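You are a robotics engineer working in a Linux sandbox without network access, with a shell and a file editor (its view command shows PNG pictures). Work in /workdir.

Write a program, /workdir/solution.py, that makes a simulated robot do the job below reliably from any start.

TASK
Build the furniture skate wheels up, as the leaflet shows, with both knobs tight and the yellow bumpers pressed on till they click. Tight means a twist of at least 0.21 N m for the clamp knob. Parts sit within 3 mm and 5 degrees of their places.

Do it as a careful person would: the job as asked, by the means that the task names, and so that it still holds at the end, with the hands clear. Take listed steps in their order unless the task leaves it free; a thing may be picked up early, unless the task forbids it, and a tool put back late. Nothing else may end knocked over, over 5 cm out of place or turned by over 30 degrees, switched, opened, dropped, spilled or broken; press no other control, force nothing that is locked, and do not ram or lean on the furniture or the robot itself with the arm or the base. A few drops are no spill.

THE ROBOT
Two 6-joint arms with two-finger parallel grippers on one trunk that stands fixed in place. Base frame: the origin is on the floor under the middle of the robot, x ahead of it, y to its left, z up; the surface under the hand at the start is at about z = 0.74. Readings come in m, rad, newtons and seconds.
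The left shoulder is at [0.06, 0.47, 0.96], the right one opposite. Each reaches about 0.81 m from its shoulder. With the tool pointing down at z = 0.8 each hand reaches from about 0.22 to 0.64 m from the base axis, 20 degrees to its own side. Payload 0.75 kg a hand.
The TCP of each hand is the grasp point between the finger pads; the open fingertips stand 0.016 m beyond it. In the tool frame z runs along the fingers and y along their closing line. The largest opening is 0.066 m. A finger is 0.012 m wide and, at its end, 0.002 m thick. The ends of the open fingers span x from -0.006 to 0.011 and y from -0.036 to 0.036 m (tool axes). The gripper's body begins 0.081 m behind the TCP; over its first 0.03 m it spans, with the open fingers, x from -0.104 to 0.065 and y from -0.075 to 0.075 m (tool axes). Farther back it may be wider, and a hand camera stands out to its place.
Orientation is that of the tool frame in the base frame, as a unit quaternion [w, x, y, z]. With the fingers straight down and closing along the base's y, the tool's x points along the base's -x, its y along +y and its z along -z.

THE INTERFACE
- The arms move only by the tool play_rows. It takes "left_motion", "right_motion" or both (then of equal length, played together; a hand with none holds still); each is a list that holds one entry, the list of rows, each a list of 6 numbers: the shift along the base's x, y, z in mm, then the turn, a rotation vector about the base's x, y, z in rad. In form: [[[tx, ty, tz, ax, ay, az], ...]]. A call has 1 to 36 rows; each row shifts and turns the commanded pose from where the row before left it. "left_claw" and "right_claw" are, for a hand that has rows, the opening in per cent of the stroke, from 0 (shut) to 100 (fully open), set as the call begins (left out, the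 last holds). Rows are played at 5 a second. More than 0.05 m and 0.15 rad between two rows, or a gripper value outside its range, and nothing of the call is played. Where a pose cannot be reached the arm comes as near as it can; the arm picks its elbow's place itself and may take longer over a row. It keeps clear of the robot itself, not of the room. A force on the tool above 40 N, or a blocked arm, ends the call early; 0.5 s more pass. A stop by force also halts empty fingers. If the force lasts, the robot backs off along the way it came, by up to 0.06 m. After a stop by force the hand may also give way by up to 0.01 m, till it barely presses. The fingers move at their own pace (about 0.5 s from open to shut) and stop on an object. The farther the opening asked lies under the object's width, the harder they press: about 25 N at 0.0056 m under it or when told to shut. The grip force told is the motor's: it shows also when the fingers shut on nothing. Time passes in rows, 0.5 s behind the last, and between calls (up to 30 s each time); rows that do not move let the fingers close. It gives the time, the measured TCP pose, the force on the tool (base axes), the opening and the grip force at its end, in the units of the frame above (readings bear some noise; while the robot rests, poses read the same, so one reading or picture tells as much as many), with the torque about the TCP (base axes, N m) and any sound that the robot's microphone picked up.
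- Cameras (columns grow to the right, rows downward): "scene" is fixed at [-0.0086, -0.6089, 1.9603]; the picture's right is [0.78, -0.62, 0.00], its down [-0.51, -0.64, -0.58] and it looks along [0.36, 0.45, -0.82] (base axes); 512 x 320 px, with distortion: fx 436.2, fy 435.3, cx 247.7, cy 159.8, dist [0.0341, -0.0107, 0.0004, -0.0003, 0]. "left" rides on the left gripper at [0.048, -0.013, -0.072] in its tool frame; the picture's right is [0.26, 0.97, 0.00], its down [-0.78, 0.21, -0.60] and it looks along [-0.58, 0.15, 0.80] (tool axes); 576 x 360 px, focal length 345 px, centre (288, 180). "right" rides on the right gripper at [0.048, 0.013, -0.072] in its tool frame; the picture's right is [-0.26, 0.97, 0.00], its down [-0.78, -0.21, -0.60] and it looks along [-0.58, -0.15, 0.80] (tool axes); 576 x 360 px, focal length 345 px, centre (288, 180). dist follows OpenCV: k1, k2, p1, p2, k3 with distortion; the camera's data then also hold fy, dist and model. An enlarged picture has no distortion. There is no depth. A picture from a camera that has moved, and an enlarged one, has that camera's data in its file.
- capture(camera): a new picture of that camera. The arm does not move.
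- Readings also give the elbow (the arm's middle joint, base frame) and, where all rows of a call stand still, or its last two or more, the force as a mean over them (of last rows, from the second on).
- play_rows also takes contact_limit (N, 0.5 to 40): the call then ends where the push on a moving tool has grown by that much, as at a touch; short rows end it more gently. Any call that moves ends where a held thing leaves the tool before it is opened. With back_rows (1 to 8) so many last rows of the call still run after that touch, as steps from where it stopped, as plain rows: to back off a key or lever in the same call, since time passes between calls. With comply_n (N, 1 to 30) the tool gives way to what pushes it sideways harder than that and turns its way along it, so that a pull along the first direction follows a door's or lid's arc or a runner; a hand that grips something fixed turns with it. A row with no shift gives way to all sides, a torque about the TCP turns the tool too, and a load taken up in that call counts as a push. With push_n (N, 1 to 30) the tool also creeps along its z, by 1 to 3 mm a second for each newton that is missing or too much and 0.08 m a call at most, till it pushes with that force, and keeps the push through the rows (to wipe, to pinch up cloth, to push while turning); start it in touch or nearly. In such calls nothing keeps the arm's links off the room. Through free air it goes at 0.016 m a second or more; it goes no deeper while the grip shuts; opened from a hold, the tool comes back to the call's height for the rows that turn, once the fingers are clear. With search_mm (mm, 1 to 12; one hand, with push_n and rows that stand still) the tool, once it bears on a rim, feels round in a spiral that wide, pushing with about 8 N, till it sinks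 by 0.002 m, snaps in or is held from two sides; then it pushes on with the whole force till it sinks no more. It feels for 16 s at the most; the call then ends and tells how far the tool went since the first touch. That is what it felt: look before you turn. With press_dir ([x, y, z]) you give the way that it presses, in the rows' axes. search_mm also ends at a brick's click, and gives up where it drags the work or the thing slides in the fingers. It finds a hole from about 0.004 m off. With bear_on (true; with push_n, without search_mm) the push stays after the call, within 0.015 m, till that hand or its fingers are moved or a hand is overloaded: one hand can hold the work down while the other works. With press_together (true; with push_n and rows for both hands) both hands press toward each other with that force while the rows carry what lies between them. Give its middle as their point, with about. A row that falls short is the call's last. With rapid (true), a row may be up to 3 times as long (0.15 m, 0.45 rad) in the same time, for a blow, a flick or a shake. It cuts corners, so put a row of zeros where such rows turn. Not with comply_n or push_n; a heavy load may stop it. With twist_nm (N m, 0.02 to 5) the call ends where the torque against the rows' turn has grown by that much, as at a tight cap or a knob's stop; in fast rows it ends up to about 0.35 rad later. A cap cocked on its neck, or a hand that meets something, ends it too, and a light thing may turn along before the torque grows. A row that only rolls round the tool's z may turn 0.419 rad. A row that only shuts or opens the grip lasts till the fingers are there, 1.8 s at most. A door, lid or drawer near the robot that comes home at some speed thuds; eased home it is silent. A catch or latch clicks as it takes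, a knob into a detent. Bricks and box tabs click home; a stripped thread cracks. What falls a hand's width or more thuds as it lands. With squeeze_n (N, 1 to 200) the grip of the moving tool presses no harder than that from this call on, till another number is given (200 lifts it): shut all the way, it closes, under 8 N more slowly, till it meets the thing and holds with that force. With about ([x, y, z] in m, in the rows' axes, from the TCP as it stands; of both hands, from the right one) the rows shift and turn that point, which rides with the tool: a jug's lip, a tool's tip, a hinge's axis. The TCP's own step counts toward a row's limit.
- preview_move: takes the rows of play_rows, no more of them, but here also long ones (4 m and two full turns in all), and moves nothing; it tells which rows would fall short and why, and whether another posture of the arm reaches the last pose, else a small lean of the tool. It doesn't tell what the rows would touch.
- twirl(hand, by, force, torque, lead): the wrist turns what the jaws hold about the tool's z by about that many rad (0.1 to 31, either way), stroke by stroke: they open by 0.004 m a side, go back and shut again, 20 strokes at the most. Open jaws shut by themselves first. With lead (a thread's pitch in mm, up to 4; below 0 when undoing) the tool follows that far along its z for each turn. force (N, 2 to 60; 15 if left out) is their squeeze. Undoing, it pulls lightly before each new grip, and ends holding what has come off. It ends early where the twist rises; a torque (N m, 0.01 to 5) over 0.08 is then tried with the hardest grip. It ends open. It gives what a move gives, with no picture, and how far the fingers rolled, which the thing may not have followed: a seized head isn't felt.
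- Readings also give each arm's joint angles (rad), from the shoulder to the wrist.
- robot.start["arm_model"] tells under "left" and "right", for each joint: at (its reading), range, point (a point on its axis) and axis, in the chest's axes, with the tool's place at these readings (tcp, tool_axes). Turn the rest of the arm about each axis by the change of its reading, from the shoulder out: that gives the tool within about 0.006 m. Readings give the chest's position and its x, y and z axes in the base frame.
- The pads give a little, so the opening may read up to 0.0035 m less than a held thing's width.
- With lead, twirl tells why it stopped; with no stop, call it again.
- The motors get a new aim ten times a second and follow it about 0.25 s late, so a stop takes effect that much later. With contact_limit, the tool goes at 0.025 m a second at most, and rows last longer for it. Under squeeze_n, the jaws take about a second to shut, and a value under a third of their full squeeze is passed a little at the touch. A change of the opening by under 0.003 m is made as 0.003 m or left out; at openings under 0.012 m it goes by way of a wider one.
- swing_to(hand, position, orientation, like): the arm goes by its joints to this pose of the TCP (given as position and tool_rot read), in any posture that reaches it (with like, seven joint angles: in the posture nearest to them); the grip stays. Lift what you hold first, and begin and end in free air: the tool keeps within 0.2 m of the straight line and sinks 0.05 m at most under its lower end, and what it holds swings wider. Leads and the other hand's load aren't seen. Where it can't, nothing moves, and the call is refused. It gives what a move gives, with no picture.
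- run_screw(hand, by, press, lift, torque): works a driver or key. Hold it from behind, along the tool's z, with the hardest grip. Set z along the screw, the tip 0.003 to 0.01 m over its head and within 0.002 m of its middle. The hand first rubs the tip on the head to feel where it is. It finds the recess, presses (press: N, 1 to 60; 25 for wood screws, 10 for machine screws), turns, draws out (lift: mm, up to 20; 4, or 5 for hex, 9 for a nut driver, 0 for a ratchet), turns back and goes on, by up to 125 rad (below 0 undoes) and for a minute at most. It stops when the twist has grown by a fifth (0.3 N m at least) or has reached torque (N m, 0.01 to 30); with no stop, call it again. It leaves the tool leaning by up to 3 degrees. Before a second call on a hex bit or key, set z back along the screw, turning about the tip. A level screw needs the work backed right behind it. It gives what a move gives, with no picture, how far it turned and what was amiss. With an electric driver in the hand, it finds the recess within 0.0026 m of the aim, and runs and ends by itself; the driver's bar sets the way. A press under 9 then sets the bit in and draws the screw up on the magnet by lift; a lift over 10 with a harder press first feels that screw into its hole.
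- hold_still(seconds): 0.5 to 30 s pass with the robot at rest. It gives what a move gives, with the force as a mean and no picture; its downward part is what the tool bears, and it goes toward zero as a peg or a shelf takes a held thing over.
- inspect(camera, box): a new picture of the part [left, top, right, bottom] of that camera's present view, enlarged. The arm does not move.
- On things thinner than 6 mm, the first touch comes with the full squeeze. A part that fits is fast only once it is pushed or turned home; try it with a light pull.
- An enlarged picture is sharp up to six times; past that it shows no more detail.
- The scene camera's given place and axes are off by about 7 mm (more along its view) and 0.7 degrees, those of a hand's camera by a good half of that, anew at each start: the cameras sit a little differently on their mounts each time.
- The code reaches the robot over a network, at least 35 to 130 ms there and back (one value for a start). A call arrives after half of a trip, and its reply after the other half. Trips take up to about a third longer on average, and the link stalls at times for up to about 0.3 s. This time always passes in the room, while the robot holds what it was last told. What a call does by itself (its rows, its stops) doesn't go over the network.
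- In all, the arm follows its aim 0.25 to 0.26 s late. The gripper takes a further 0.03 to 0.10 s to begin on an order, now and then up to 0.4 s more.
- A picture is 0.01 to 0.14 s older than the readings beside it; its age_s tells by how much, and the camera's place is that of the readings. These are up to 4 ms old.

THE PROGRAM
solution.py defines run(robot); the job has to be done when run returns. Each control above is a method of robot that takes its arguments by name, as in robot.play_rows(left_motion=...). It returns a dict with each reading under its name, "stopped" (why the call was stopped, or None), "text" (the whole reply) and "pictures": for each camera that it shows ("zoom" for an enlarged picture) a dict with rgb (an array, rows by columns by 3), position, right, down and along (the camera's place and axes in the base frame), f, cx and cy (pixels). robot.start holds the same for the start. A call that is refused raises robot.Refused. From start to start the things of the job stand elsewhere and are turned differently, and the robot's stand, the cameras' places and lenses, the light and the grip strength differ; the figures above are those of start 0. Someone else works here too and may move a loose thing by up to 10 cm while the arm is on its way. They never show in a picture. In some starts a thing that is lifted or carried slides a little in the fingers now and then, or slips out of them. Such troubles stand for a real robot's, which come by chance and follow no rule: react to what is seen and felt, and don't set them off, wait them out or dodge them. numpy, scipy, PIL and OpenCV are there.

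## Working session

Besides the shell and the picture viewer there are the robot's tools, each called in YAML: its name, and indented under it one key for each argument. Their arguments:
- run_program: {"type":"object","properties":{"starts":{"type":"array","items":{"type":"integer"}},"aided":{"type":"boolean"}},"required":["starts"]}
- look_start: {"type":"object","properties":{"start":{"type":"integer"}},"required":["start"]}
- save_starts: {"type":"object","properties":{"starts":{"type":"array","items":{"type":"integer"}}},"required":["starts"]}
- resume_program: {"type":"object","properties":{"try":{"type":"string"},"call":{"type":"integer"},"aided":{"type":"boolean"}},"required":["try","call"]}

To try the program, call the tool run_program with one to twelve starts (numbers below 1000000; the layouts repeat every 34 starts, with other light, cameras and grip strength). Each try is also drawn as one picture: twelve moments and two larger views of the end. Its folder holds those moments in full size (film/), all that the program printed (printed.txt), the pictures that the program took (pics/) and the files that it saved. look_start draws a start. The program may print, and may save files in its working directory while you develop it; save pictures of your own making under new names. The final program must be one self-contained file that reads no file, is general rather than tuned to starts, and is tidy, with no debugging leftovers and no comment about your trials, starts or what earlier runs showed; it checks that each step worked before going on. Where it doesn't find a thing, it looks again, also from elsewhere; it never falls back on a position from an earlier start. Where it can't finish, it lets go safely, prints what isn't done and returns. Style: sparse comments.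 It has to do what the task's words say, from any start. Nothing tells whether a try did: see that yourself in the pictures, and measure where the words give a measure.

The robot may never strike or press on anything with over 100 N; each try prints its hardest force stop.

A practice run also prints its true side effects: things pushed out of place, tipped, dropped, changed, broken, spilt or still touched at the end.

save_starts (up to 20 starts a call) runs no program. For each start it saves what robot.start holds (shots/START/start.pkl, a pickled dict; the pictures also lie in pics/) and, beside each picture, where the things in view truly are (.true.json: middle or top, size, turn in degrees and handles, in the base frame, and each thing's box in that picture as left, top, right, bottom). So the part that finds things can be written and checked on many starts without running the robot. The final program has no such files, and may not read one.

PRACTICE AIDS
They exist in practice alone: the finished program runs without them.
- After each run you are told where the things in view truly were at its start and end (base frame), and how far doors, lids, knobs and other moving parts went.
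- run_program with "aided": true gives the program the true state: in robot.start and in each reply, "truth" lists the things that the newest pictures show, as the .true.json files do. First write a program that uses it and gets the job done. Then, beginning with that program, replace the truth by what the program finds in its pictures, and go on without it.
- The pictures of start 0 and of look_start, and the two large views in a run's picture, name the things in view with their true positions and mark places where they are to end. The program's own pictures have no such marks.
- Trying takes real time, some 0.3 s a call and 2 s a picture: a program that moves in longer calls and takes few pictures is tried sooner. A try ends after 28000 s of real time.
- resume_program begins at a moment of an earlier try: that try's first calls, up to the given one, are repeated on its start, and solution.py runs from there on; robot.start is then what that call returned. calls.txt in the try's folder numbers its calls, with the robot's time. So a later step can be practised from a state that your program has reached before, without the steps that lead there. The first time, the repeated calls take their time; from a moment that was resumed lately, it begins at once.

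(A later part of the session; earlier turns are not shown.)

run_program:
  starts: [122,71,73,84,89,90,91,92,94,95]

```text
start 122: the program ran to its end; ended at 1163 s after 657 calls; force stops 0; side effects: none; picture: runs/023_start122/film.png
truly, at the start (base frame, m): castor middle [0.504, 0.223, 0.775], turned -129.0 degrees; castor middle [0.661, 0.364, 0.775], turned -178.0 degrees; castor middle [0.52, -0.255, 0.775], turned -90.0 degrees; castor middle [0.667, -0.373, 0.775], turned -31.0 degrees; keeper bar middle [0.607, 0.226, 0.76], turned 109.0 degrees; keeper bar middle [0.612, -0.267, 0.76], turned -116.0 degrees; corner bumper middle [0.483, 0.399, 0.764], turned 56.0 degrees; corner bumper middle [0.345, 0.311, 0.75], turned -18.0 degrees; corner bumper middle [0.453, -0.241, 0.764], turned 122.0 degrees; corner bumper middle [0.334, -0.302, 0.75], turned 166.0 degrees; clamp knob middle [0.55, 0.355, 0.767], turned -5.0 degrees; clamp knob middle [0.566, -0.346, 0.767], turned 125.0 degrees; castor wheel middle [0.52, -0.255, 0.788], turned to 0.0 degrees (shut 0.0, open 360.0); castor wheel middle [0.504, 0.223, 0.788], turned to 0.0 degrees (shut 0.0, open 360.0); skate deck middle [0.535, -0.02, 0.777], turned -90.0 degrees; skate job board middle [0.535, -0.02, 0.752], turned -90.0 degrees
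truly, at the end (base frame, m): castor middle [0.472, 0.066, 0.796], turned 90.0 degrees; keeper bar middle [0.536, 0.066, 0.784], turned 89.0 degrees; corner bumper middle [0.449, 0.118, 0.785], turned 11.0 degrees; corner bumper middle [0.449, -0.156, 0.785], turned -176.0 degrees; clamp knob middle [0.536, 0.066, 0.803], turned -101.0 degrees; orange t-shirt middle [0.521, -0.62, 0.772], its own corners (two of the hem, then the upper outer ends) [[0.436, -0.635, 0.742], [0.513, -0.617, 0.741], [0.569, -0.719, 0.741], [0.464, -0.547, 0.741]], the middle of its top edge [0.611, -0.648, 0.742], 20% lying open; towel middle [0.522, 0.636, 0.761], its own corners [[0.486, 0.609, 0.743], [0.571, 0.531, 0.743], [0.55, 0.793, 0.745], [0.388, 0.637, 0.744]], 30% lying open
truly, parts that move: castor wheel turns from 0 (shut) to 360 (open) degrees: 0 at the start, 0 to 0 on the way, 0 at the end; castor wheel turns from 0 (shut) to 360 (open) degrees: 0 at the start, 0 to 0 on the way, -0 at the end; castor wheel turns from 0 (shut) to 360 (open) degrees: 0 at the start, -0.3 to 0 on the way, -0.3 at the end; castor wheel turns from 0 (shut) to 360 (open) degrees: -0 at the start, -0 to 0.3 on the way, 0.3 at the end; castor wheel turns from 0 (shut) to 360 (open) degrees: -1 at the start, -1 to -1 on the way, -1 at the end; castor wheel turns from 0 (shut) to 360 (open) degrees: -0.9 at the start, -0.9 to -0.9 on the way, -0.9 at the end; castor wheel turns from 0 (shut) to 360 (open) degrees: -2.2 at the start, -2.6 to 17.4 on the way, 17.4 at the end; castor wheel turns from 0 (shut) to 360 (open) degrees: -2.6 at the start, -2.6 to -2.6 on the way, -2.6 at the end
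The skate is built.
calls 658 pics 69 time 1163 cpu 36

start 71: the program ran to its end; ended at 1384 s after 926 calls; force stops 0; side effects: none; picture: runs/023_start71/film.png
truly, at the start (base frame, m): castor middle [0.57, 0.265, 0.775], turned -90.0 degrees; castor middle [0.645, 0.294, 0.775], turned 173.0 degrees; castor middle [0.57, -0.205, 0.775], turned -90.0 degrees; castor middle [0.623, -0.282, 0.775], turned -4.0 degrees; keeper bar middle [0.691, 0.456, 0.76], turned -112.0 degrees; keeper bar middle [0.633, -0.422, 0.756], turned 67.0 degrees; corner bumper middle [0.456, 0.26, 0.764], turned 81.0 degrees; corner bumper middle [0.49, 0.411, 0.764], turned 36.0 degrees; corner bumper middle [0.494, -0.383, 0.764], turned 92.0 degrees; corner bumper middle [0.449, -0.294, 0.764], turned 57.0 degrees; clamp knob middle [0.727, 0.362, 0.767], turned 74.0 degrees; clamp knob middle [0.698, -0.269, 0.767], turned 107.0 degrees; castor wheel middle [0.57, -0.205, 0.788], turned to -0.0 degrees (shut 0.0, open 360.0); castor wheel middle [0.57, 0.265, 0.788], turned to -0.0 degrees (shut 0.0, open 360.0); castor wheel middle [0.623, -0.282, 0.788], turned to -0.0 degrees (shut 0.0, open 360.0); skate deck middle [0.585, 0.03, 0.777], turned -90.0 degrees
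truly, at the end (base frame, m): castor middle [0.648, 0.115, 0.796], turned -90.0 degrees; castor middle [0.52, 0.115, 0.796], turned 90.0 degrees; castor middle [0.648, -0.056, 0.796], turned -90.0 degrees; castor middle [0.52, -0.055, 0.796], turned 90.0 degrees; keeper bar middle [0.585, 0.114, 0.784], turned -91.0 degrees; keeper bar middle [0.584, -0.055, 0.784], turned 89.0 degrees; corner bumper middle [0.671, 0.167, 0.785], turned 111.0 degrees; corner bumper middle [0.497, 0.167, 0.785], turned -5.0 degrees; corner bumper middle [0.497, -0.107, 0.785], turned 123.0 degrees; corner bumper middle [0.671, -0.107, 0.785], turned -2.0 degrees; clamp knob middle [0.584, 0.115, 0.803], turned -42.0 degrees; clamp knob middle [0.584, -0.055, 0.803], turned 77.0 degrees; orange t-shirt middle [0.571, -0.57, 0.772], its own corners (two of the hem, then the upper outer ends) [[0.486, -0.585, 0.742], [0.563, -0.567, 0.741], [0.619, -0.669, 0.741], [0.514, -0.497, 0.741]], the middle of its top edge [0.661, -0.599, 0.742], 20% lying open; towel middle [0.572, 0.686, 0.761], its own corners [[0.536, 0.659, 0.743], [0.622, 0.581, 0.743], [0.601, 0.842, 0.745], [0.438, 0.687, 0.744]], 30% lying open
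truly, parts that move: castor wheel turns from 0 (shut) to 360 (open) degrees: -0 at the start, -0 to -0 on the way, -0 at the end; castor wheel turns from 0 (shut) to 360 (open) degrees: -0 at the start, -0 to 0.4 on the way, 0.4 at the end; castor wheel turns from 0 (shut) to 360 (open) degrees: -0 at the start, -0 to -0 on the way, 0 at the end; castor wheel turns from 0 (shut) to 360 (open) degrees: -0 at the start, -0 to -0 on the way, -0 at the end; castor wheel turns from 0 (shut) to 360 (open) degrees: -0.7 at the start, -0.7 to -0.7 on the way, -0.7 at the end; castor wheel turns from 0 (shut) to 360 (open) degrees: -0.3 at the start, -0.3 to -0.3 on the way, -0.3 at the end; castor wheel turns from 0 (shut) to 360 (open) degrees: -17.7 at the start, -17.8 to 19.4 on the way, 12.1 at the end; castor wheel turns from 0 (shut) to 360 (open) degrees: -17.8 at the start, -17.8 to -17.8 on the way, -17.8 at the end
The skate is built.
calls 927 pics 73 time 1384 cpu 36

start 73: the program ran to its end; ended at 1353 s after 900 calls; force stops 0; side effects: none; picture: runs/023_start73/film.png
truly, at the start (base frame, m): castor middle [0.52, 0.165, 0.775], turned -90.0 degrees; castor middle [0.63, 0.165, 0.775], turned -90.0 degrees; castor middle [0.52, -0.305, 0.775], turned -90.0 degrees; castor middle [0.63, -0.305, 0.775], turned -90.0 degrees; keeper bar middle [0.663, 0.233, 0.76], turned -86.0 degrees; keeper bar middle [0.647, -0.489, 0.76], turned -48.0 degrees; corner bumper middle [0.4, 0.17, 0.764], turned 147.0 degrees; corner bumper middle [0.485, 0.265, 0.764], turned 108.0 degrees; corner bumper middle [0.347, -0.317, 0.75], turned 29.0 degrees; corner bumper middle [0.405, -0.439, 0.764], turned -102.0 degrees; clamp knob middle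 [0.533, 0.359, 0.767], turned -115.0 degrees; clamp knob middle [0.512, -0.483, 0.767], turned -163.0 degrees; castor wheel middle [0.52, -0.305, 0.788], turned to -0.0 degrees (shut 0.0, open 360.0); castor wheel middle [0.63, -0.305, 0.788], turned to -0.0 degrees (shut 0.0, open 360.0); castor wheel middle [0.52, 0.165, 0.788], turned to 0.0 degrees (shut 0.0, open 360.0); skate deck middle [0.535, -0.07, 0.777], turned -90.0 degrees
truly, at the end (base frame, m): castor middle [0.471, 0.016, 0.796], turned -90.0 degrees; castor middle [0.598, 0.015, 0.796], turned -90.0 degrees; castor middle [0.599, -0.154, 0.796], turned -90.0 degrees; castor middle [0.471, -0.154, 0.796], turned -90.0 degrees; keeper bar middle [0.535, 0.015, 0.784], turned -90.0 degrees; keeper bar middle [0.535, -0.153, 0.784], turned -90.0 degrees; corner bumper middle [0.448, 0.068, 0.785], turned 133.0 degrees; corner bumper middle [0.622, 0.068, 0.785], turned 147.0 degrees; corner bumper middle [0.448, -0.206, 0.785], turned 60.0 degrees; corner bumper middle [0.622, -0.206, 0.785], turned -86.0 degrees; clamp knob middle [0.535, 0.016, 0.803], turned 141.0 degrees; clamp knob middle [0.535, -0.154, 0.803], turned -171.0 degrees; towel middle [0.522, 0.586, 0.761], its own corners [[0.486, 0.559, 0.743], [0.572, 0.481, 0.743], [0.551, 0.742, 0.745], [0.388, 0.587, 0.744]], 30% lying open; orange t-shirt middle [0.521, -0.671, 0.772], its own corners (two of the hem, then the upper outer ends) [[0.436, -0.685, 0.742], [0.513, -0.667, 0.741], [0.569, -0.769, 0.741], [0.464, -0.597, 0.741]], the middle of its top edge [0.611, -0.699, 0.742], 20% lying open
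truly, parts that move: castor wheel turns from 0 (shut) to 360 (open) degrees: -0 at the start, -0 to 0.3 on the way, 0.3 at the end; castor wheel turns from 0 (shut) to 360 (open) degrees: -0 at the start, -0 to -0 on the way, -0 at the end; castor wheel turns from 0 (shut) to 360 (open) degrees: 0 at the start, 0 to 0 on the way, -0 at the end; castor wheel turns from 0 (shut) to 360 (open) degrees: -0 at the start, -0 to -0 on the way, -0 at the end; castor wheel turns from 0 (shut) to 360 (open) degrees: 0.6 at the start, 0.6 to 0.6 on the way, 0.6 at the end; castor wheel turns from 0 (shut) to 360 (open) degrees: 0.1 at the start, 0.1 to 0.1 on the way, 0.1 at the end; castor wheel turns from 0 (shut) to 360 (open) degrees: 0.1 at the start, 0.1 to 0.1 on the way, 0.1 at the end; castor wheel turns from 0 (shut) to 360 (open) degrees: 0.1 at the start, 0.1 to 0.1 on the way, 0.1 at the end
keeper bar: stopped in row 2 (left hand): the held thing left the tool; the commanded pose is now the measured one
The skate is built.
calls 901 pics 72 time 1353 cpu 39

start 84: the program ran to its end; ended at 1493 s after 994 calls; force stops 1, the hardest at 40 N; side effects: none; picture: runs/023_start84/film.png
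truly, at the start (base frame, m): castor middle [0.57, 0.265, 0.775], turned -90.0 degrees; castor middle [0.718, 0.409, 0.775], turned 155.0 degrees; castor middle [0.585, -0.206, 0.775], turned 8.0 degrees; castor middle [0.68, -0.205, 0.775], turned -90.0 degrees; keeper bar middle [0.68, 0.297, 0.76], turned 14.0 degrees; keeper bar middle [0.716, -0.299, 0.76], turned -84.0 degrees; corner bumper middle [0.48, 0.255, 0.764], turned 90.0 degrees; corner bumper middle [0.505, 0.337, 0.764], turned -156.0 degrees; corner bumper middle [0.385, -0.188, 0.75], turned 78.0 degrees; corner bumper middle [0.517, -0.313, 0.764], turned -163.0 degrees; clamp knob middle [0.607, 0.378, 0.767], turned 110.0 degrees; clamp knob middle [0.599, -0.339, 0.767], turned 39.0 degrees; orange t-shirt middle [0.571, -0.571, 0.772], its own corners (two of the hem, then the upper outer ends) [[0.486, -0.585, 0.742], [0.563, -0.567, 0.741], [0.619, -0.669, 0.741], [0.514, -0.497, 0.741]], the middle of its top edge [0.661, -0.599, 0.742], 20% lying open; castor wheel middle [0.57, 0.265, 0.788], turned to 0.0 degrees (shut 0.0, open 360.0); skate deck middle [0.585, 0.03, 0.777], turned -90.0 degrees
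truly, at the end (base frame, m): castor middle [0.647, 0.115, 0.796], turned -90.0 degrees; castor middle [0.52, 0.115, 0.796], turned 90.0 degrees; castor middle [0.521, -0.055, 0.796], turned 90.0 degrees; castor middle [0.649, -0.054, 0.796], turned -90.0 degrees; keeper bar middle [0.585, 0.116, 0.784], turned 90.0 degrees; keeper bar middle [0.585, -0.055, 0.784], turned -91.0 degrees; corner bumper middle [0.671, 0.167, 0.785], turned 105.0 degrees; corner bumper middle [0.497, 0.167, 0.785], turned 174.0 degrees; corner bumper middle [0.497, -0.107, 0.785], turned 91.0 degrees; corner bumper middle [0.671, -0.107, 0.785], turned -174.0 degrees; clamp knob middle [0.584, 0.115, 0.803], turned 20.0 degrees; clamp knob middle [0.584, -0.055, 0.803], turned 18.0 degrees; orange t-shirt middle [0.571, -0.571, 0.772], its own corners (two of the hem, then the upper outer ends) [[0.486, -0.585, 0.742], [0.563, -0.567, 0.741], [0.619, -0.669, 0.741], [0.514, -0.497, 0.741]], the middle of its top edge [0.661, -0.599, 0.742], 20% lying open
truly, parts that move: castor wheel turns from 0 (shut) to 360 (open) degrees: 0 at the start, 0 to 20.2 on the way, 20.2 at the end; castor wheel turns from 0 (shut) to 360 (open) degrees: 0 at the start, 0 to 0 on the way, -0 at the end; castor wheel turns from 0 (shut) to 360 (open) degrees: 0 at the start, 0 to 0.1 on the way, 0.1 at the end; castor wheel turns from 0 (shut) to 360 (open) degrees: -0 at the start, -0 to -0 on the way, -0 at the end; castor wheel turns from 0 (shut) to 360 (open) degrees: 0 at the start, 0 to 0 on the way, 0 at the end; castor wheel turns from 0 (shut) to 360 (open) degrees: -0.7 at the start, -0.7 to -0.7 on the way, -0.7 at the end; castor wheel turns from 0 (shut) to 360 (open) degrees: -0.2 at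 the start, -0.2 to -0.2 on the way, -0.2 at the end; castor wheel turns from 0 (shut) to 360 (open) degrees: -15.5 at the start, -15.5 to -15.5 on the way, -15.5 at the end
keeper bar: it has shifted too far in the fingers
The skate is built.
calls 995 pics 77 time 1493 cpu 38

start 89: the program ran to its end; ended at 1551 s after 984 calls; force stops 0; side effects: none; picture: runs/023_start89/film.png
truly, at the start (base frame, m): castor middle [0.575, 0.227, 0.775], turned -123.0 degrees; castor middle [0.709, 0.329, 0.775], turned 172.0 degrees; castor middle [0.57, -0.255, 0.775], turned -90.0 degrees; castor middle [0.704, -0.268, 0.775], turned 65.0 degrees; keeper bar middle [0.708, 0.236, 0.76], turned -75.0 degrees; keeper bar middle [0.668, -0.458, 0.76], turned 179.0 degrees; corner bumper middle [0.48, 0.205, 0.764], turned 90.0 degrees; corner bumper middle [0.395, 0.291, 0.75], turned -169.0 degrees; corner bumper middle [0.409, -0.262, 0.757], turned 101.0 degrees; corner bumper middle [0.463, -0.408, 0.764], turned 13.0 degrees; clamp knob middle [0.635, 0.412, 0.767], turned -154.0 degrees; clamp knob middle [0.566, -0.41, 0.767], turned 119.0 degrees; orange t-shirt middle [0.571, -0.621, 0.772], its own corners (two of the hem, then the upper outer ends) [[0.486, -0.635, 0.742], [0.563, -0.617, 0.741], [0.619, -0.719, 0.741], [0.514, -0.547, 0.741]], the middle of its top edge [0.661, -0.649, 0.742], 20% lying open; castor wheel middle [0.575, 0.227, 0.788], turned to -0.0 degrees (shut 0.0, open 360.0)
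truly, at the end (base frame, m): castor middle [0.649, 0.064, 0.796], turned -90.0 degrees; castor middle [0.52, 0.065, 0.796], turned 90.0 degrees; castor middle [0.648, -0.106, 0.796], turned -90.0 degrees; castor middle [0.521, -0.105, 0.796], turned 90.0 degrees; keeper bar middle [0.584, 0.065, 0.784], turned -91.0 degrees; keeper bar middle [0.585, -0.105, 0.784], turned -91.0 degrees; corner bumper middle [0.671, 0.117, 0.785], turned 106.0 degrees; corner bumper middle [0.497, 0.117, 0.785], turned 163.0 degrees; corner bumper middle [0.497, -0.157, 0.785], turned -23.0 degrees; corner bumper middle [0.671, -0.157, 0.785], turned -93.0 degrees; clamp knob middle [0.584, 0.065, 0.803], turned 110.0 degrees; clamp knob middle [0.584, -0.105, 0.803], turned 99.0 degrees; orange t-shirt middle [0.571, -0.621, 0.772], its own corners (two of the hem, then the upper outer ends) [[0.486, -0.635, 0.742], [0.563, -0.617, 0.741], [0.619, -0.719, 0.741], [0.514, -0.547, 0.741]], the middle of its top edge [0.661, -0.649, 0.742], 20% lying open; towel middle [0.572, 0.636, 0.761], its own corners [[0.536, 0.609, 0.743], [0.622, 0.531, 0.743], [0.601, 0.792, 0.745], [0.438, 0.637, 0.744]], 30% lying open
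truly, parts that move: castor wheel turns from 0 (shut) to 360 (open) degrees: -0 at the start, -18 to -0 on the way, -17.9 at the end; castor wheel turns from 0 (shut) to 360 (open) degrees: -0 at the start, -0 to -0 on the way, 0 at the end; castor wheel turns from 0 (shut) to 360 (open) degrees: -0 at the start, -0 to 0.4 on the way, 0.4 at the end; castor wheel turns from 0 (shut) to 360 (open) degrees: -0 at the start, -0 to -0 on the way, -0 at the end; castor wheel turns from 0 (shut) to 360 (open) degrees: 0 at the start, 0 to 0.2 on the way, 0.2 at the end; castor wheel turns from 0 (shut) to 360 (open) degrees: 0.2 at the start, 0.2 to 0.2 on the way, 0.2 at the end; castor wheel turns from 0 (shut) to 360 (open) degrees: -16.3 at the start, -16.3 to -16.3 on the way, -16.3 at the end; castor wheel turns from 0 (shut) to 360 (open) degrees: -16.4 at the start, -16.4 to -16.4 on the way, -16.4 at the end
keeper bar: it has shifted too far in the fingers
keeper bar: it has shifted too far in the fingers
The skate is built.
calls 985 pics 81 time 1551 cpu 40

start 90: the program ran to its end; ended at 1442 s after 915 calls; force stops 0; side effects: none; picture: runs/023_start90/film.png
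truly, at the start (base frame, m): castor middle [0.551, 0.264, 0.775], turned 163.0 degrees; castor middle [0.715, 0.36, 0.775], turned -94.0 degrees; castor middle [0.57, -0.205, 0.775], turned -90.0 degrees; castor middle [0.68, -0.205, 0.775], turned -90.0 degrees; keeper bar middle [0.554, 0.463, 0.76], turned 92.0 degrees; keeper bar middle [0.619, -0.333, 0.76], turned -62.0 degrees; corner bumper middle [0.48, 0.255, 0.764], turned 90.0 degrees; corner bumper middle [0.409, 0.348, 0.75], turned 176.0 degrees; corner bumper middle [0.452, -0.206, 0.764], turned -153.0 degrees; corner bumper middle [0.467, -0.334, 0.764], turned -146.0 degrees; clamp knob middle [0.692, 0.425, 0.767], turned 168.0 degrees; clamp knob middle [0.701, -0.271, 0.767], turned 5.0 degrees; castor wheel middle [0.551, 0.264, 0.788], turned to -0.0 degrees (shut 0.0, open 360.0); skate deck middle [0.585, 0.03, 0.777], turned -90.0 degrees; skate job board middle [0.585, 0.03, 0.752], turned -90.0 degrees; castor wheel middle [0.57, -0.205, 0.788], turned to 0.0 degrees (shut 0.0, open 360.0)
truly, at the end (base frame, m): castor middle [0.648, 0.116, 0.796], turned 90.0 degrees; castor middle [0.521, 0.116, 0.796], turned -90.0 degrees; castor middle [0.521, -0.054, 0.796], turned -90.0 degrees; castor middle [0.649, -0.054, 0.796], turned -90.0 degrees; keeper bar middle [0.585, 0.115, 0.784], turned -90.0 degrees; keeper bar middle [0.586, -0.054, 0.784], turned -91.0 degrees; corner bumper middle [0.671, 0.168, 0.785], turned 123.0 degrees; corner bumper middle [0.497, 0.168, 0.785], turned -143.0 degrees; corner bumper middle [0.498, -0.106, 0.785], turned -138.0 degrees; corner bumper middle [0.672, -0.106, 0.785], turned 121.0 degrees; clamp knob middle [0.585, 0.116, 0.803],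 turned 78.0 degrees; clamp knob middle [0.585, -0.054, 0.803], turned -28.0 degrees; orange t-shirt middle [0.571, -0.571, 0.772], its own corners (two of the hem, then the upper outer ends) [[0.486, -0.585, 0.742], [0.563, -0.567, 0.741], [0.619, -0.669, 0.741], [0.514, -0.497, 0.741]], the middle of its top edge [0.661, -0.599, 0.742], 20% lying open; towel middle [0.572, 0.686, 0.761], its own corners [[0.536, 0.659, 0.743], [0.622, 0.581, 0.743], [0.601, 0.842, 0.745], [0.438, 0.687, 0.744]], 30% lying open
truly, parts that move: castor wheel turns from 0 (shut) to 360 (open) degrees: -0 at the start, -0 to 0.1 on the way, 0.1 at the end; castor wheel turns from 0 (shut) to 360 (open) degrees: 0 at the start, 0 to 0 on the way, -0 at the end; castor wheel turns from 0 (shut) to 360 (open) degrees: 0 at the start, -0.4 to 0 on the way, -0.4 at the end; castor wheel turns from 0 (shut) to 360 (open) degrees: -0 at the start, -0 to 14.6 on the way, 14.6 at the end; castor wheel turns from 0 (shut) to 360 (open) degrees: 0 at the start, 0 to 0 on the way, 0 at the end; castor wheel turns from 0 (shut) to 360 (open) degrees: 0.5 at the start, 0.5 to 0.5 on the way, 0.5 at the end; castor wheel turns from 0 (shut) to 360 (open) degrees: 0.7 at the start, 0.7 to 0.7 on the way, 0.7 at the end; castor wheel turns from 0 (shut) to 360 (open) degrees: -16.8 at the start, -16.8 to -16.8 on the way, -16.8 at the end
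castor: the fingers did not close on it
The skate is built.
calls 916 pics 73 time 1442 cpu 40

start 91: the program ran to its end; ended at 1210 s after 716 calls; force stops 1, the hardest at 40 N; side effects: none; picture: runs/023_start91/film.png
truly, at the start (base frame, m): castor middle [0.52, 0.115, 0.775], turned -90.0 degrees; castor middle [0.595, 0.309, 0.775], turned -82.0 degrees; castor middle [0.532, -0.354, 0.775], turned 93.0 degrees; castor middle [0.63, -0.355, 0.775], turned -90.0 degrees; keeper bar middle [0.608, 0.209, 0.76], turned -177.0 degrees; keeper bar middle [0.656, -0.535, 0.76], turned -104.0 degrees; corner bumper middle [0.446, 0.101, 0.764], turned -27.0 degrees; corner bumper middle [0.485, 0.26, 0.764], turned -134.0 degrees; corner bumper middle [0.439, -0.342, 0.764], turned 90.0 degrees; corner bumper middle [0.355, -0.403, 0.757], turned 104.0 degrees; clamp knob middle [0.669, 0.198, 0.767], turned 48.0 degrees; clamp knob middle [0.67, -0.437, 0.767], turned 96.0 degrees; castor wheel middle [0.52, 0.115, 0.788], turned to -0.0 degrees (shut 0.0, open 360.0); skate deck middle [0.535, -0.12, 0.777], turned -90.0 degrees; skate job board middle [0.535, -0.12, 0.752], turned -90.0 degrees; castor wheel middle [0.532, -0.354, 0.788], turned to 0.0 degrees (shut 0.0, open 360.0)
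truly, at the end (base frame, m): castor middle [0.471, -0.036, 0.796], turned -90.0 degrees; castor middle [0.599, -0.206, 0.796], turned 90.0 degrees; keeper bar middle [0.534, -0.206, 0.784], turned -91.0 degrees; corner bumper middle [0.448, 0.016, 0.785], turned -38.0 degrees; corner bumper middle [0.447, -0.258, 0.785], turned 50.0 degrees; clamp knob middle [0.535, -0.206, 0.803], turned 52.0 degrees; orange t-shirt middle [0.521, -0.721, 0.772], its own corners (two of the hem, then the upper outer ends) [[0.436, -0.735, 0.742], [0.513, -0.717, 0.741], [0.569, -0.819, 0.741], [0.464, -0.647, 0.741]], the middle of its top edge [0.611, -0.749, 0.742], 20% lying open; castor wheel middle [0.47, -0.206, 0.809], turned to 1.4 degrees (shut 0.0, open 360.0)
truly, parts that move: castor wheel turns from 0 (shut) to 360 (open) degrees: -0 at the start, -0 to -0 on the way, -0 at the end; castor wheel turns from 0 (shut) to 360 (open) degrees: 0 at the start, 0 to 0 on the way, 0 at the end; castor wheel turns from 0 (shut) to 360 (open) degrees: -0 at the start, -0 to -0 on the way, 0 at the end; castor wheel turns from 0 (shut) to 360 (open) degrees: -0 at the start, -0 to -0 on the way, -0 at the end; castor wheel turns from 0 (shut) to 360 (open) degrees: 0 at the start, 0 to 1.4 on the way, 1.4 at the end; castor wheel turns from 0 (shut) to 360 (open) degrees: -0.8 at the start, -0.8 to -0.8 on the way, -0.8 at the end; castor wheel turns from 0 (shut) to 360 (open) degrees: -0.8 at the start, -0.8 to -0.8 on the way, -0.8 at the end; castor wheel turns from 0 (shut) to 360 (open) degrees: -0.8 at the start, -0.8 to -0.8 on the way, -0.8 at the end
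The skate is built.
calls 717 pics 82 time 1210 cpu 62

start 92: the program ran to its end; ended at 1105 s after 634 calls; force stops 0; side effects: none; picture: runs/023_start92/film.png
truly, at the start (base frame, m): castor middle [0.52, 0.165, 0.775], turned -90.0 degrees; castor middle [0.5, 0.382, 0.773], turned 137.0 degrees; castor middle [0.563, -0.345, 0.775], turned 176.0 degrees; castor middle [0.684, -0.334, 0.775], turned -45.0 degrees; keeper bar middle [0.622, 0.246, 0.76], turned -49.0 degrees; keeper bar middle [0.579, -0.418, 0.76], turned 106.0 degrees; corner bumper middle [0.339, 0.166, 0.75], turned -111.0 degrees; corner bumper middle [0.404, 0.191, 0.764], turned -129.0 degrees; corner bumper middle [0.418, -0.319, 0.764], turned 38.0 degrees; corner bumper middle [0.483, -0.405, 0.764], turned 159.0 degrees; clamp knob middle [0.621, 0.326, 0.767], turned -128.0 degrees; clamp knob middle [0.594, -0.486, 0.767], turned -169.0 degrees; castor wheel middle [0.52, 0.165, 0.788], turned to -0.0 degrees (shut 0.0, open 360.0); skate deck middle [0.535, -0.07, 0.777], turned -90.0 degrees; skate job board middle [0.535, -0.07, 0.752], turned -90.0 degrees; castor wheel middle [0.563, -0.345, 0.788], turned to 0.0 degrees (shut 0.0, open 360.0)
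truly, at the end (base frame, m): castor middle [0.472, 0.016, 0.796], turned -90.0 degrees; castor middle [0.598, 0.017, 0.796], turned 90.0 degrees; castor middle [0.599, -0.154, 0.796], turned -90.0 degrees; castor middle [0.472, -0.153, 0.796], turned 90.0 degrees; keeper bar middle [0.536, 0.016, 0.784], turned -90.0 degrees; keeper bar middle [0.536, -0.153, 0.784], turned -90.0 degrees; corner bumper middle [0.448, 0.068, 0.785], turned -127.0 degrees; corner bumper middle [0.622, 0.068, 0.785], turned -69.0 degrees; corner bumper middle [0.448, -0.206, 0.785], turned 50.0 degrees; corner bumper middle [0.622, -0.206, 0.785], turned 173.0 degrees; clamp knob middle [0.535, 0.016, 0.803], turned 152.0 degrees; clamp knob middle [0.535, -0.154, 0.803], turned -177.0 degrees; towel middle [0.522, 0.586, 0.761], its own corners [[0.486, 0.559, 0.743], [0.571, 0.481, 0.743], [0.55, 0.743, 0.745], [0.388, 0.587, 0.744]], 30% lying open; orange t-shirt middle [0.521, -0.67, 0.772], its own corners (two of the hem, then the upper outer ends) [[0.436, -0.685, 0.742], [0.513, -0.667, 0.741], [0.569, -0.769, 0.741], [0.464, -0.597, 0.741]], the middle of its top edge [0.611, -0.698, 0.742], 20% lying open
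truly, parts that move: castor wheel turns from 0 (shut) to 360 (open) degrees: -0 at the start, -0 to -0 on the way, -0 at the end; castor wheel turns from 0 (shut) to 360 (open) degrees: 0 at the start, 0 to 0 on the way, 0 at the end; castor wheel turns from 0 (shut) to 360 (open) degrees: -8.6 at the start, -11.3 to -8.5 on the way, -11.3 at the end; castor wheel turns from 0 (shut) to 360 (open) degrees: -0 at the start, -0 to -0 on the way, -0 at the end; castor wheel turns from 0 (shut) to 360 (open) degrees: 5.9 at the start, 5.9 to 5.9 on the way, 5.9 at the end; castor wheel turns from 0 (shut) to 360 (open) degrees: 5.9 at the start, 5.9 to 5.9 on the way, 5.9 at the end; castor wheel turns from 0 (shut) to 360 (open) degrees: 18.8 at the start, 18.4 to 18.8 on the way, 18.4 at the end; castor wheel turns from 0 (shut) to 360 (open) degrees: 18.4 at the start, 18.4 to 18.4 on the way, 18.4 at the end
castor: the fingers did not close on it
The skate is built.
calls 635 pics 75 time 1105 cpu 50

start 94: the program ran to its end; ended at 1630 s after 1007 calls; force stops 1, the hardest at 40 N; side effects: none; picture: runs/023_start94/film.png
truly, at the start (base frame, m): castor middle [0.57, 0.265, 0.775], turned -90.0 degrees; castor middle [0.751, 0.352, 0.773], turned -128.0 degrees; castor middle [0.57, -0.205, 0.775], turned -90.0 degrees; castor middle [0.662, -0.217, 0.775], turned 109.0 degrees; keeper bar middle [0.559, 0.413, 0.76], turned 14.0 degrees; keeper bar middle [0.675, -0.35, 0.76], turned 170.0 degrees; corner bumper middle [0.445, 0.264, 0.764], turned 145.0 degrees; corner bumper middle [0.484, 0.402, 0.764], turned 74.0 degrees; corner bumper middle [0.396, -0.191, 0.75], turned -51.0 degrees; corner bumper middle [0.437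, -0.352, 0.764], turned -1.0 degrees; clamp knob middle [0.712, 0.423, 0.767], turned -177.0 degrees; clamp knob middle [0.575, -0.346, 0.767], turned -142.0 degrees; castor wheel middle [0.57, -0.205, 0.788], turned to -0.0 degrees (shut 0.0, open 360.0); castor wheel middle [0.57, 0.265, 0.788], turned to -0.0 degrees (shut 0.0, open 360.0); skate deck middle [0.585, 0.03, 0.777], turned -90.0 degrees; skate job board middle [0.585, 0.03, 0.752], turned -90.0 degrees
truly, at the end (base frame, m): castor middle [0.65, 0.114, 0.796], turned -90.0 degrees; castor middle [0.521, 0.115, 0.796], turned -89.0 degrees; castor middle [0.65, -0.055, 0.796], turned -90.0 degrees; keeper bar middle [0.586, 0.114, 0.784], turned -91.0 degrees; keeper bar middle [0.586, -0.055, 0.784], turned -91.0 degrees; corner bumper middle [0.672, 0.167, 0.785], turned 176.0 degrees; corner bumper middle [0.498, 0.167, 0.785], turned 46.0 degrees; clamp knob middle [0.585, 0.115, 0.803], turned 90.0 degrees; clamp knob middle [0.585, -0.055, 0.803], turned -161.0 degrees; orange t-shirt middle [0.571, -0.571, 0.772], its own corners (two of the hem, then the upper outer ends) [[0.486, -0.585, 0.742], [0.563, -0.567, 0.741], [0.619, -0.669, 0.741], [0.514, -0.497, 0.741]], the middle of its top edge [0.661, -0.599, 0.742], 20% lying open
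truly, parts that move: castor wheel turns from 0 (shut) to 360 (open) degrees: -0 at the start, -0 to -0 on the way, 0 at the end; castor wheel turns from 0 (shut) to 360 (open) degrees: -0 at the start, -0 to -0 on the way, -0 at the end; castor wheel turns from 0 (shut) to 360 (open) degrees: -0 at the start, -9.1 to 31.5 on the way, -9.1 at the end; castor wheel turns from 0 (shut) to 360 (open) degrees: 7.6 at the start, 7.6 to 7.6 on the way, 7.6 at the end; castor wheel turns from 0 (shut) to 360 (open) degrees: -0 at the start, -0 to -0 on the way, 0 at the end; castor wheel turns from 0 (shut) to 360 (open) degrees: 0.2 at the start, 0.2 to 0.2 on the way, 0.2 at the end; castor wheel turns from 0 (shut) to 360 (open) degrees: -14.4 at the start, -14.4 to -14.4 on the way, -14.4 at the end; castor wheel turns from 0 (shut) to 360 (open) degrees: -15 at the start, -15 to -15 on the way, -15 at the end
keeper bar: it has shifted too far in the fingers
keeper bar: it has shifted too far in the fingers
The skate is built.
calls 1008 pics 91 time 1630 cpu 46

start 95: the program ran to its end; ended at 1465 s after 975 calls; force stops 0; side effects: none; picture: runs/023_start95/film.png
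truly, at the start (base frame, m): castor middle [0.564, 0.247, 0.775], turned 156.0 degrees; castor middle [0.603, 0.381, 0.775], turned -133.0 degrees; castor middle [0.727, -0.345, 0.775], turned 177.0 degrees; castor middle [0.653, -0.257, 0.775], turned 43.0 degrees; keeper bar middle [0.728, 0.321, 0.76], turned 101.0 degrees; keeper bar middle [0.582, -0.468, 0.758], turned 155.0 degrees; corner bumper middle [0.51, 0.408, 0.764], turned 67.0 degrees; corner bumper middle [0.46, 0.234, 0.764], turned 59.0 degrees; corner bumper middle [0.453, -0.246, 0.764], turned -53.0 degrees; corner bumper middle [0.442, -0.379, 0.764], turned -167.0 degrees; clamp knob middle [0.706, 0.4, 0.767], turned 178.0 degrees; clamp knob middle [0.656, -0.419, 0.767], turned -17.0 degrees; castor wheel middle [0.564, 0.247, 0.788], turned to -0.0 degrees (shut 0.0, open 360.0); skate deck middle [0.585, -0.02, 0.777], turned -90.0 degrees; skate job board middle [0.585, -0.02, 0.752], turned -90.0 degrees; castor wheel middle [0.653, -0.257, 0.788], turned to -0.0 degrees (shut 0.0, open 360.0)
truly, at the end (base frame, m): castor middle [0.649, 0.065, 0.796], turned 90.0 degrees; castor middle [0.522, 0.065, 0.796], turned 90.0 degrees; castor middle [0.648, -0.106, 0.796], turned 90.0 degrees; keeper bar middle [0.586, 0.064, 0.784], turned 89.0 degrees; keeper bar middle [0.584, -0.105, 0.784], turned -91.0 degrees; corner bumper middle [0.499, 0.117, 0.785], turned 34.0 degrees; corner bumper middle [0.673, 0.116, 0.785], turned 76.0 degrees; clamp knob middle [0.585, 0.064, 0.803], turned 74.0 degrees; clamp knob middle [0.585, -0.106, 0.803], turned -42.0 degrees; orange t-shirt middle [0.571, -0.621, 0.772], its own corners (two of the hem, then the upper outer ends) [[0.486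, -0.635, 0.742], [0.563, -0.617, 0.741], [0.619, -0.719, 0.741], [0.514, -0.547, 0.741]], the middle of its top edge [0.661, -0.649, 0.742], 20% lying open; towel middle [0.572, 0.636, 0.761], its own corners [[0.536, 0.609, 0.743], [0.622, 0.531, 0.743], [0.601, 0.792, 0.745], [0.438, 0.637, 0.744]], 30% lying open
truly, parts that move: castor wheel turns from 0 (shut) to 360 (open) degrees: -0 at the start, -0 to 0.4 on the way, 0.4 at the end; castor wheel turns from 0 (shut) to 360 (open) degrees: -0 at the start, -0 to -0 on the way, -0 at the end; castor wheel turns from 0 (shut) to 360 (open) degrees: -0 at the start, -0 to -0 on the way, -0 at the end; castor wheel turns from 0 (shut) to 360 (open) degrees: 0 at the start, 0 to 0 on the way, 0 at the end; castor wheel turns from 0 (shut) to 360 (open) degrees: 0.8 at the start, 0.8 to 0.8 on the way, 0.8 at the end; castor wheel turns from 0 (shut) to 360 (open) degrees: 0.2 at the start, 0.2 to 0.2 on the way, 0.2 at the end; castor wheel turns from 0 (shut) to 360 (open) degrees: 0.1 at the start, -3.8 to 19.1 on the way, 19.1 at the end; castor wheel turns from 0 (shut) to 360 (open) degrees: -0.7 at the start, -0.7 to -0.7 on the way, -0.7 at the end
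keeper bar: it has shifted too far in the fingers
The skate is built.
calls 976 pics 73 time 1465 cpu 37
```

```bash
cd /workdir; grep " ! " runs/023_*/trace.txt | grep -v snap | cut -c1-190 | head -30; python3 t3.py $(ls runs | grep ^023) | head -40
```

```text
runs/023_start122/trace.txt:522 ! stopped in row 3 (left hand): the torque grew by the amount asked; the []
runs/023_start71/trace.txt:786 ! stopped in row 10 (left hand): the torque grew by the amount asked; th []
runs/023_start73/trace.txt:112 ! stopped in row 2 (left hand): the held thing left the tool; the comman []
runs/023_start73/trace.txt:304 ! stopped in row 3 (right hand): the torque grew by the amount asked; th []
runs/023_start73/trace.txt:802 !  ["left hand out of reach, approached as far as the arm can: row 1 (row 1: the arm can't take that pose from this posture; short by 0.0 m and 0.052 rad)"]
runs/023_start84/trace.txt:603 ! stopped in row 6 (right hand): the torque grew by the amount asked; th []
runs/023_start84/trace.txt:853 ! stopped in row 7 (left hand): the torque grew by the amount asked; the []
runs/023_start89/trace.txt:442 ! stopped in row 5 (right hand): the torque grew by the amount asked; th []
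runs/023_start89/trace.txt:465 !  ["right hand out of reach, approached as far as the arm can: row 1 (row 1: the arm can't take that pose from this posture; short by 0.0 m and 0.052 rad)"]
runs/023_start89/trace.txt:837 ! stopped in row 6 (left hand): the torque grew by the amount asked; the []
runs/023_start89/trace.txt:869 ! stopped in row 3 (left hand): the torque grew by the amount asked; the []
runs/023_start91/trace.txt:278 ! stopped in row 5 (right hand): the torque grew by the amount asked; th []
runs/023_start91/trace.txt:524 ! stopped in row 8 (right hand): the torque grew by the amount asked; th []
runs/023_start91/trace.txt:550 ! stopped in row 6 (right hand): the torque grew by the amount asked; th []
runs/023_start92/trace.txt:262 ! stopped in row 23 (right hand): the torque grew by the amount asked; t []
runs/023_start92/trace.txt:500 ! stopped in row 8 (left hand): the torque grew by the amount asked; the []
runs/023_start94/trace.txt:599 ! stopped in row 5 (right hand): the torque grew by the amount asked; th []
runs/023_start94/trace.txt:863 ! stopped in row 3 (left hand): the torque grew by the amount asked; the []
runs/023_start94/trace.txt:964 ! stopped in row 3 (right hand): the force on the tool passed its limit  []
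runs/023_start95/trace.txt:405 !  ["right hand out of reach, approached as far as the arm can: row 1 (row 1: the arm can't take that pose from this posture; short by 0.0 m and 0.052 rad)"]
runs/023_start95/trace.txt:826 ! stopped in row 4 (left hand): the torque grew by the amount asked; the []
tart122 l fast first n37 rise max   3.5 dz med   3.1 min   0.6 F med   3.9 min  -1.9 max   6.0 dlag med  -3.7 max  -1.3 stops 1
tart122 l gentle     n 1 rise max   2.9 dz med   2.9 min   2.9 F med   0.3 min   0.3 max   0.3 dlag med   4.4 max   4.4 stops 0
tart122 r fast first n19 rise max  -2.2 dz med  -2.4 min  -4.4 F med   3.7 min   1.6 max   5.1 dlag med  -3.5 max  -0.8 stops 0
tart122 r gentle     n 1 rise max  -0.2 dz med  -0.3 min  -0.3 F med   1.8 min   1.8 max   1.8 dlag med   5.9 max   5.9 stops 0
start71 l fast first n37 rise max  -0.1 dz med  -0.6 min  -1.1 F med   2.5 min  -1.5 max   6.7 dlag med  -6.9 max  -2.5 stops 1
start71 l gentle     n 2 rise max   0.0 dz med  -1.1 min  -1.5 F med  -0.9 min  -1.7 max  -0.1 dlag med   7.9 max   8.7 stops 0
start71 r fast first n72 rise max   3.0 dz med   2.4 min   1.9 F med   4.4 min   0.9 max   8.6 dlag med -24.7 max  -4.7 stops 0
start71 r gentle     n 3 rise max   2.6 dz med   2.2 min   1.0 F med   2.7 min   1.4 max   3.6 dlag med -21.3 max -15.8 stops 0
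start73 l fast first n73 rise max   1.2 dz med   0.8 min   0.3 F med   0.6 min  -1.0 max   6.3 dlag med  -1.4 max   1.6 stops 0
start73 l gentle     n 2 rise max   0.8 dz med   0.8 min   0.8 F med  -2.2 min  -3.1 max  -1.3 dlag med   8.5 max   8.9 stops 0
start73 r fast first n19 rise max  -0.1 dz med  -1.8 min  -2.3 F med   1.7 min  -3.6 max   3.9 dlag med  -1.3 max   0.9 stops 1
start73 r gentle     n 1 rise max   0.1 dz med  -1.2 min  -1.2 F med  -0.6 min  -0.6 max  -0.6 dlag med  10.7 max  10.7 stops 0
start84 l fast first n36 rise max   4.5 dz med   4.0 min   2.9 F med   2.7 min   0.8 max   5.3 dlag med  -6.9 max  -6.2 stops 1
start84 l gentle     n 2 rise max   4.2 dz med   3.2 min   2.3 F med   1.0 min   0.0 max   1.9 dlag med   4.4 max   6.8 stops 0
start84 r fast first n72 rise max   5.2 dz med   4.5 min   3.9 F med   2.0 min  -0.5 max   8.4 dlag med -21.8 max  -5.1 stops 1
start84 r gentle     n 3 rise max   4.2 dz med   3.8 min   2.5 F med   3.9 min   2.3 max   5.7 dlag med -18.6 max  -4.7 stops 0
start89 l fast first n73 rise max  -0.5 dz med  -1.0 min  -1.5 F med   2.8 min  -1.0 max   7.5 dlag med  -6.9 max  -2.8 stops 1
start89 l fast later n 1 rise max  -0.1 dz med  -0.1 min  -0.1 F med  -0.8 min  -0.8 max  -0.8 dlag med   nan max -99.0 stops 1
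start89 l gentle     n 3 rise max  -0.1 dz med  -0.9 min  -1.0 F med  -0.7 min  -1.3 max  -0.1 dlag med   9.2 max  11.4 stops 0
start89 r fast first n43 rise max   3.3 dz med   2.8 min   1.1 F med   3.2 min   0.3 max   8.9 dlag med  -6.9 max  -3.6 stops 1
start89 r gentle     n 1 rise max   2.6 dz med   2.6 min   2.6 F med   0.7 min   0.7 max   0.7 dlag med   3.0 max   3.0 stops 0
start90 l fast first n37 rise max   4.5 dz med   4.0 min   3.5 F med   1.2 min  -0.8 max   4.7 dlag med  -2.6 max   0.6 stops 0
start90 l gentle     n 1 rise max   1.9 dz med   1.9 min   1.9 F med  -5.2 min  -5.2 max  -5.2 dlag med  14.6 max  14.6 stops 0
start90 r fast first n73 rise max   1.7 dz med   1.4 min  -0.1 F med   5.9 min   3.0 max   9.3 dlag med -26.2 max  -4.0 stops 0
start90 r gentle     n 3 rise max   1.4 dz med   0.7 min   0.6 F med   4.0 min   3.8 max   4.0 dlag med -23.2 max -22.3 stops 0
start91 r fast first n13 rise max  -0.2 dz med  -1.1 min  -2.4 F med   2.9 min   0.8 max   6.3 dlag med -14.0 max  -0.9 stops 1
start91 r fast later n43 rise max  -5.6 dz med  -6.7 min  -7.3 F med   3.4 min   0.0 max   5.0 dlag med  -6.6 max  -1.4 stops 2
start91 r gentle     n 3 rise max  -0.3 dz med  -6.6 min  -8.2 F med   0.1 min  -0.8 max   4.9 dlag med   7.8 max   8.5 stops 0
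start92 l fast first n43 rise max   1.0 dz med   0.5 min  -0.3 F med   4.1 min   1.8 max   8.4 dlag med  -7.9 max  -6.0 stops 1
start92 l gentle     n 2 rise max   0.6 dz med   0.4 min   0.2 F med   0.2 min  -0.3 max   0.7 dlag med   5.1 max   6.0 stops 0
start92 r fast first n10 rise max  -0.8 dz med  -0.9 min  -2.1 F med   0.1 min  -6.4 max   0.9 dlag med  -4.8 max   7.7 stops 0
start92 r gentle     n 1 rise max  -0.4 dz med  -0.5 min  -0.5 F med   7.7 min   7.7 max   7.7 dlag med  -1.1 max  -1.1 stops 0
start94 l fast first n37 rise max   0.1 dz med  -1.5 min  -2.0 F med   3.9 min  -1.7 max   8.8 dlag med  -7.1 max  -5.1 stops 1
start94 l gentle     n 1 rise max  -0.1 dz med  -1.4 min  -1.4 F med  -0.4 min  -0.4 max  -0.4 dlag med   9.3 max   9.3 stops 0
start94 r fast first n72 rise max   2.6 dz med   1.9 min   1.5 F med   6.2 min   2.7 max   9.2 dlag med -25.6 max  -2.7 stops 0
start94 r gentle     n 4 rise max   1.5 dz med   1.2 min   1.0 F med   3.6 min   2.3 max   4.5 dlag med -18.5 max  -2.9 stops 0
start95 l fast first n75 rise max  -0.7 dz med  -1.2 min  -1.8 F med  -2.6 min  -7.3 max   1.7 dlag med   8.8 max  14.6 stops 1
start95 l gentle     n 4 rise max  -0.3 dz med  -1.6 min  -1.6 F med  -0.3 min  -1.5 max   0.2 dlag med   6.0 max   8.5 stops 0
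start95 r fast first n37 rise max   1.5 dz med   1.2 min   0.8 F med   1.7 min  -0.3 max   5.2 dlag med  -3.1 max  -0.5 stops 0
start95 r gentle     n 1 rise max   0.9 dz med   0.9 min   0.9 F med  -1.5 min  -1.5 max  -1.5 dlag med  10.1 max  10.1 stops 0/workdir/t3.py:19: RuntimeWarning: All-NaN slice encountered
  if sel.any(): print(run[-7:],h[0],'%-10s n%2d'%(name,sel.sum()),'rise max %5.1f'%R[sel,2].max(),'dz med %5.1f min %5.1f'%(np.median(R[sel,3]),R[sel,3].min()),'F med %5.1f min %5.1f max %5.1f'%(np.median(R[sel,4]),R[sel,4].min(),R[sel,4].max()),'dlag med %5.1f max %5.1f'%(np.nanmedian(R[sel,5]),np.nanmax(np.r_[R[sel,5],-99])),'stops',int(R[sel,6].sum()))
```

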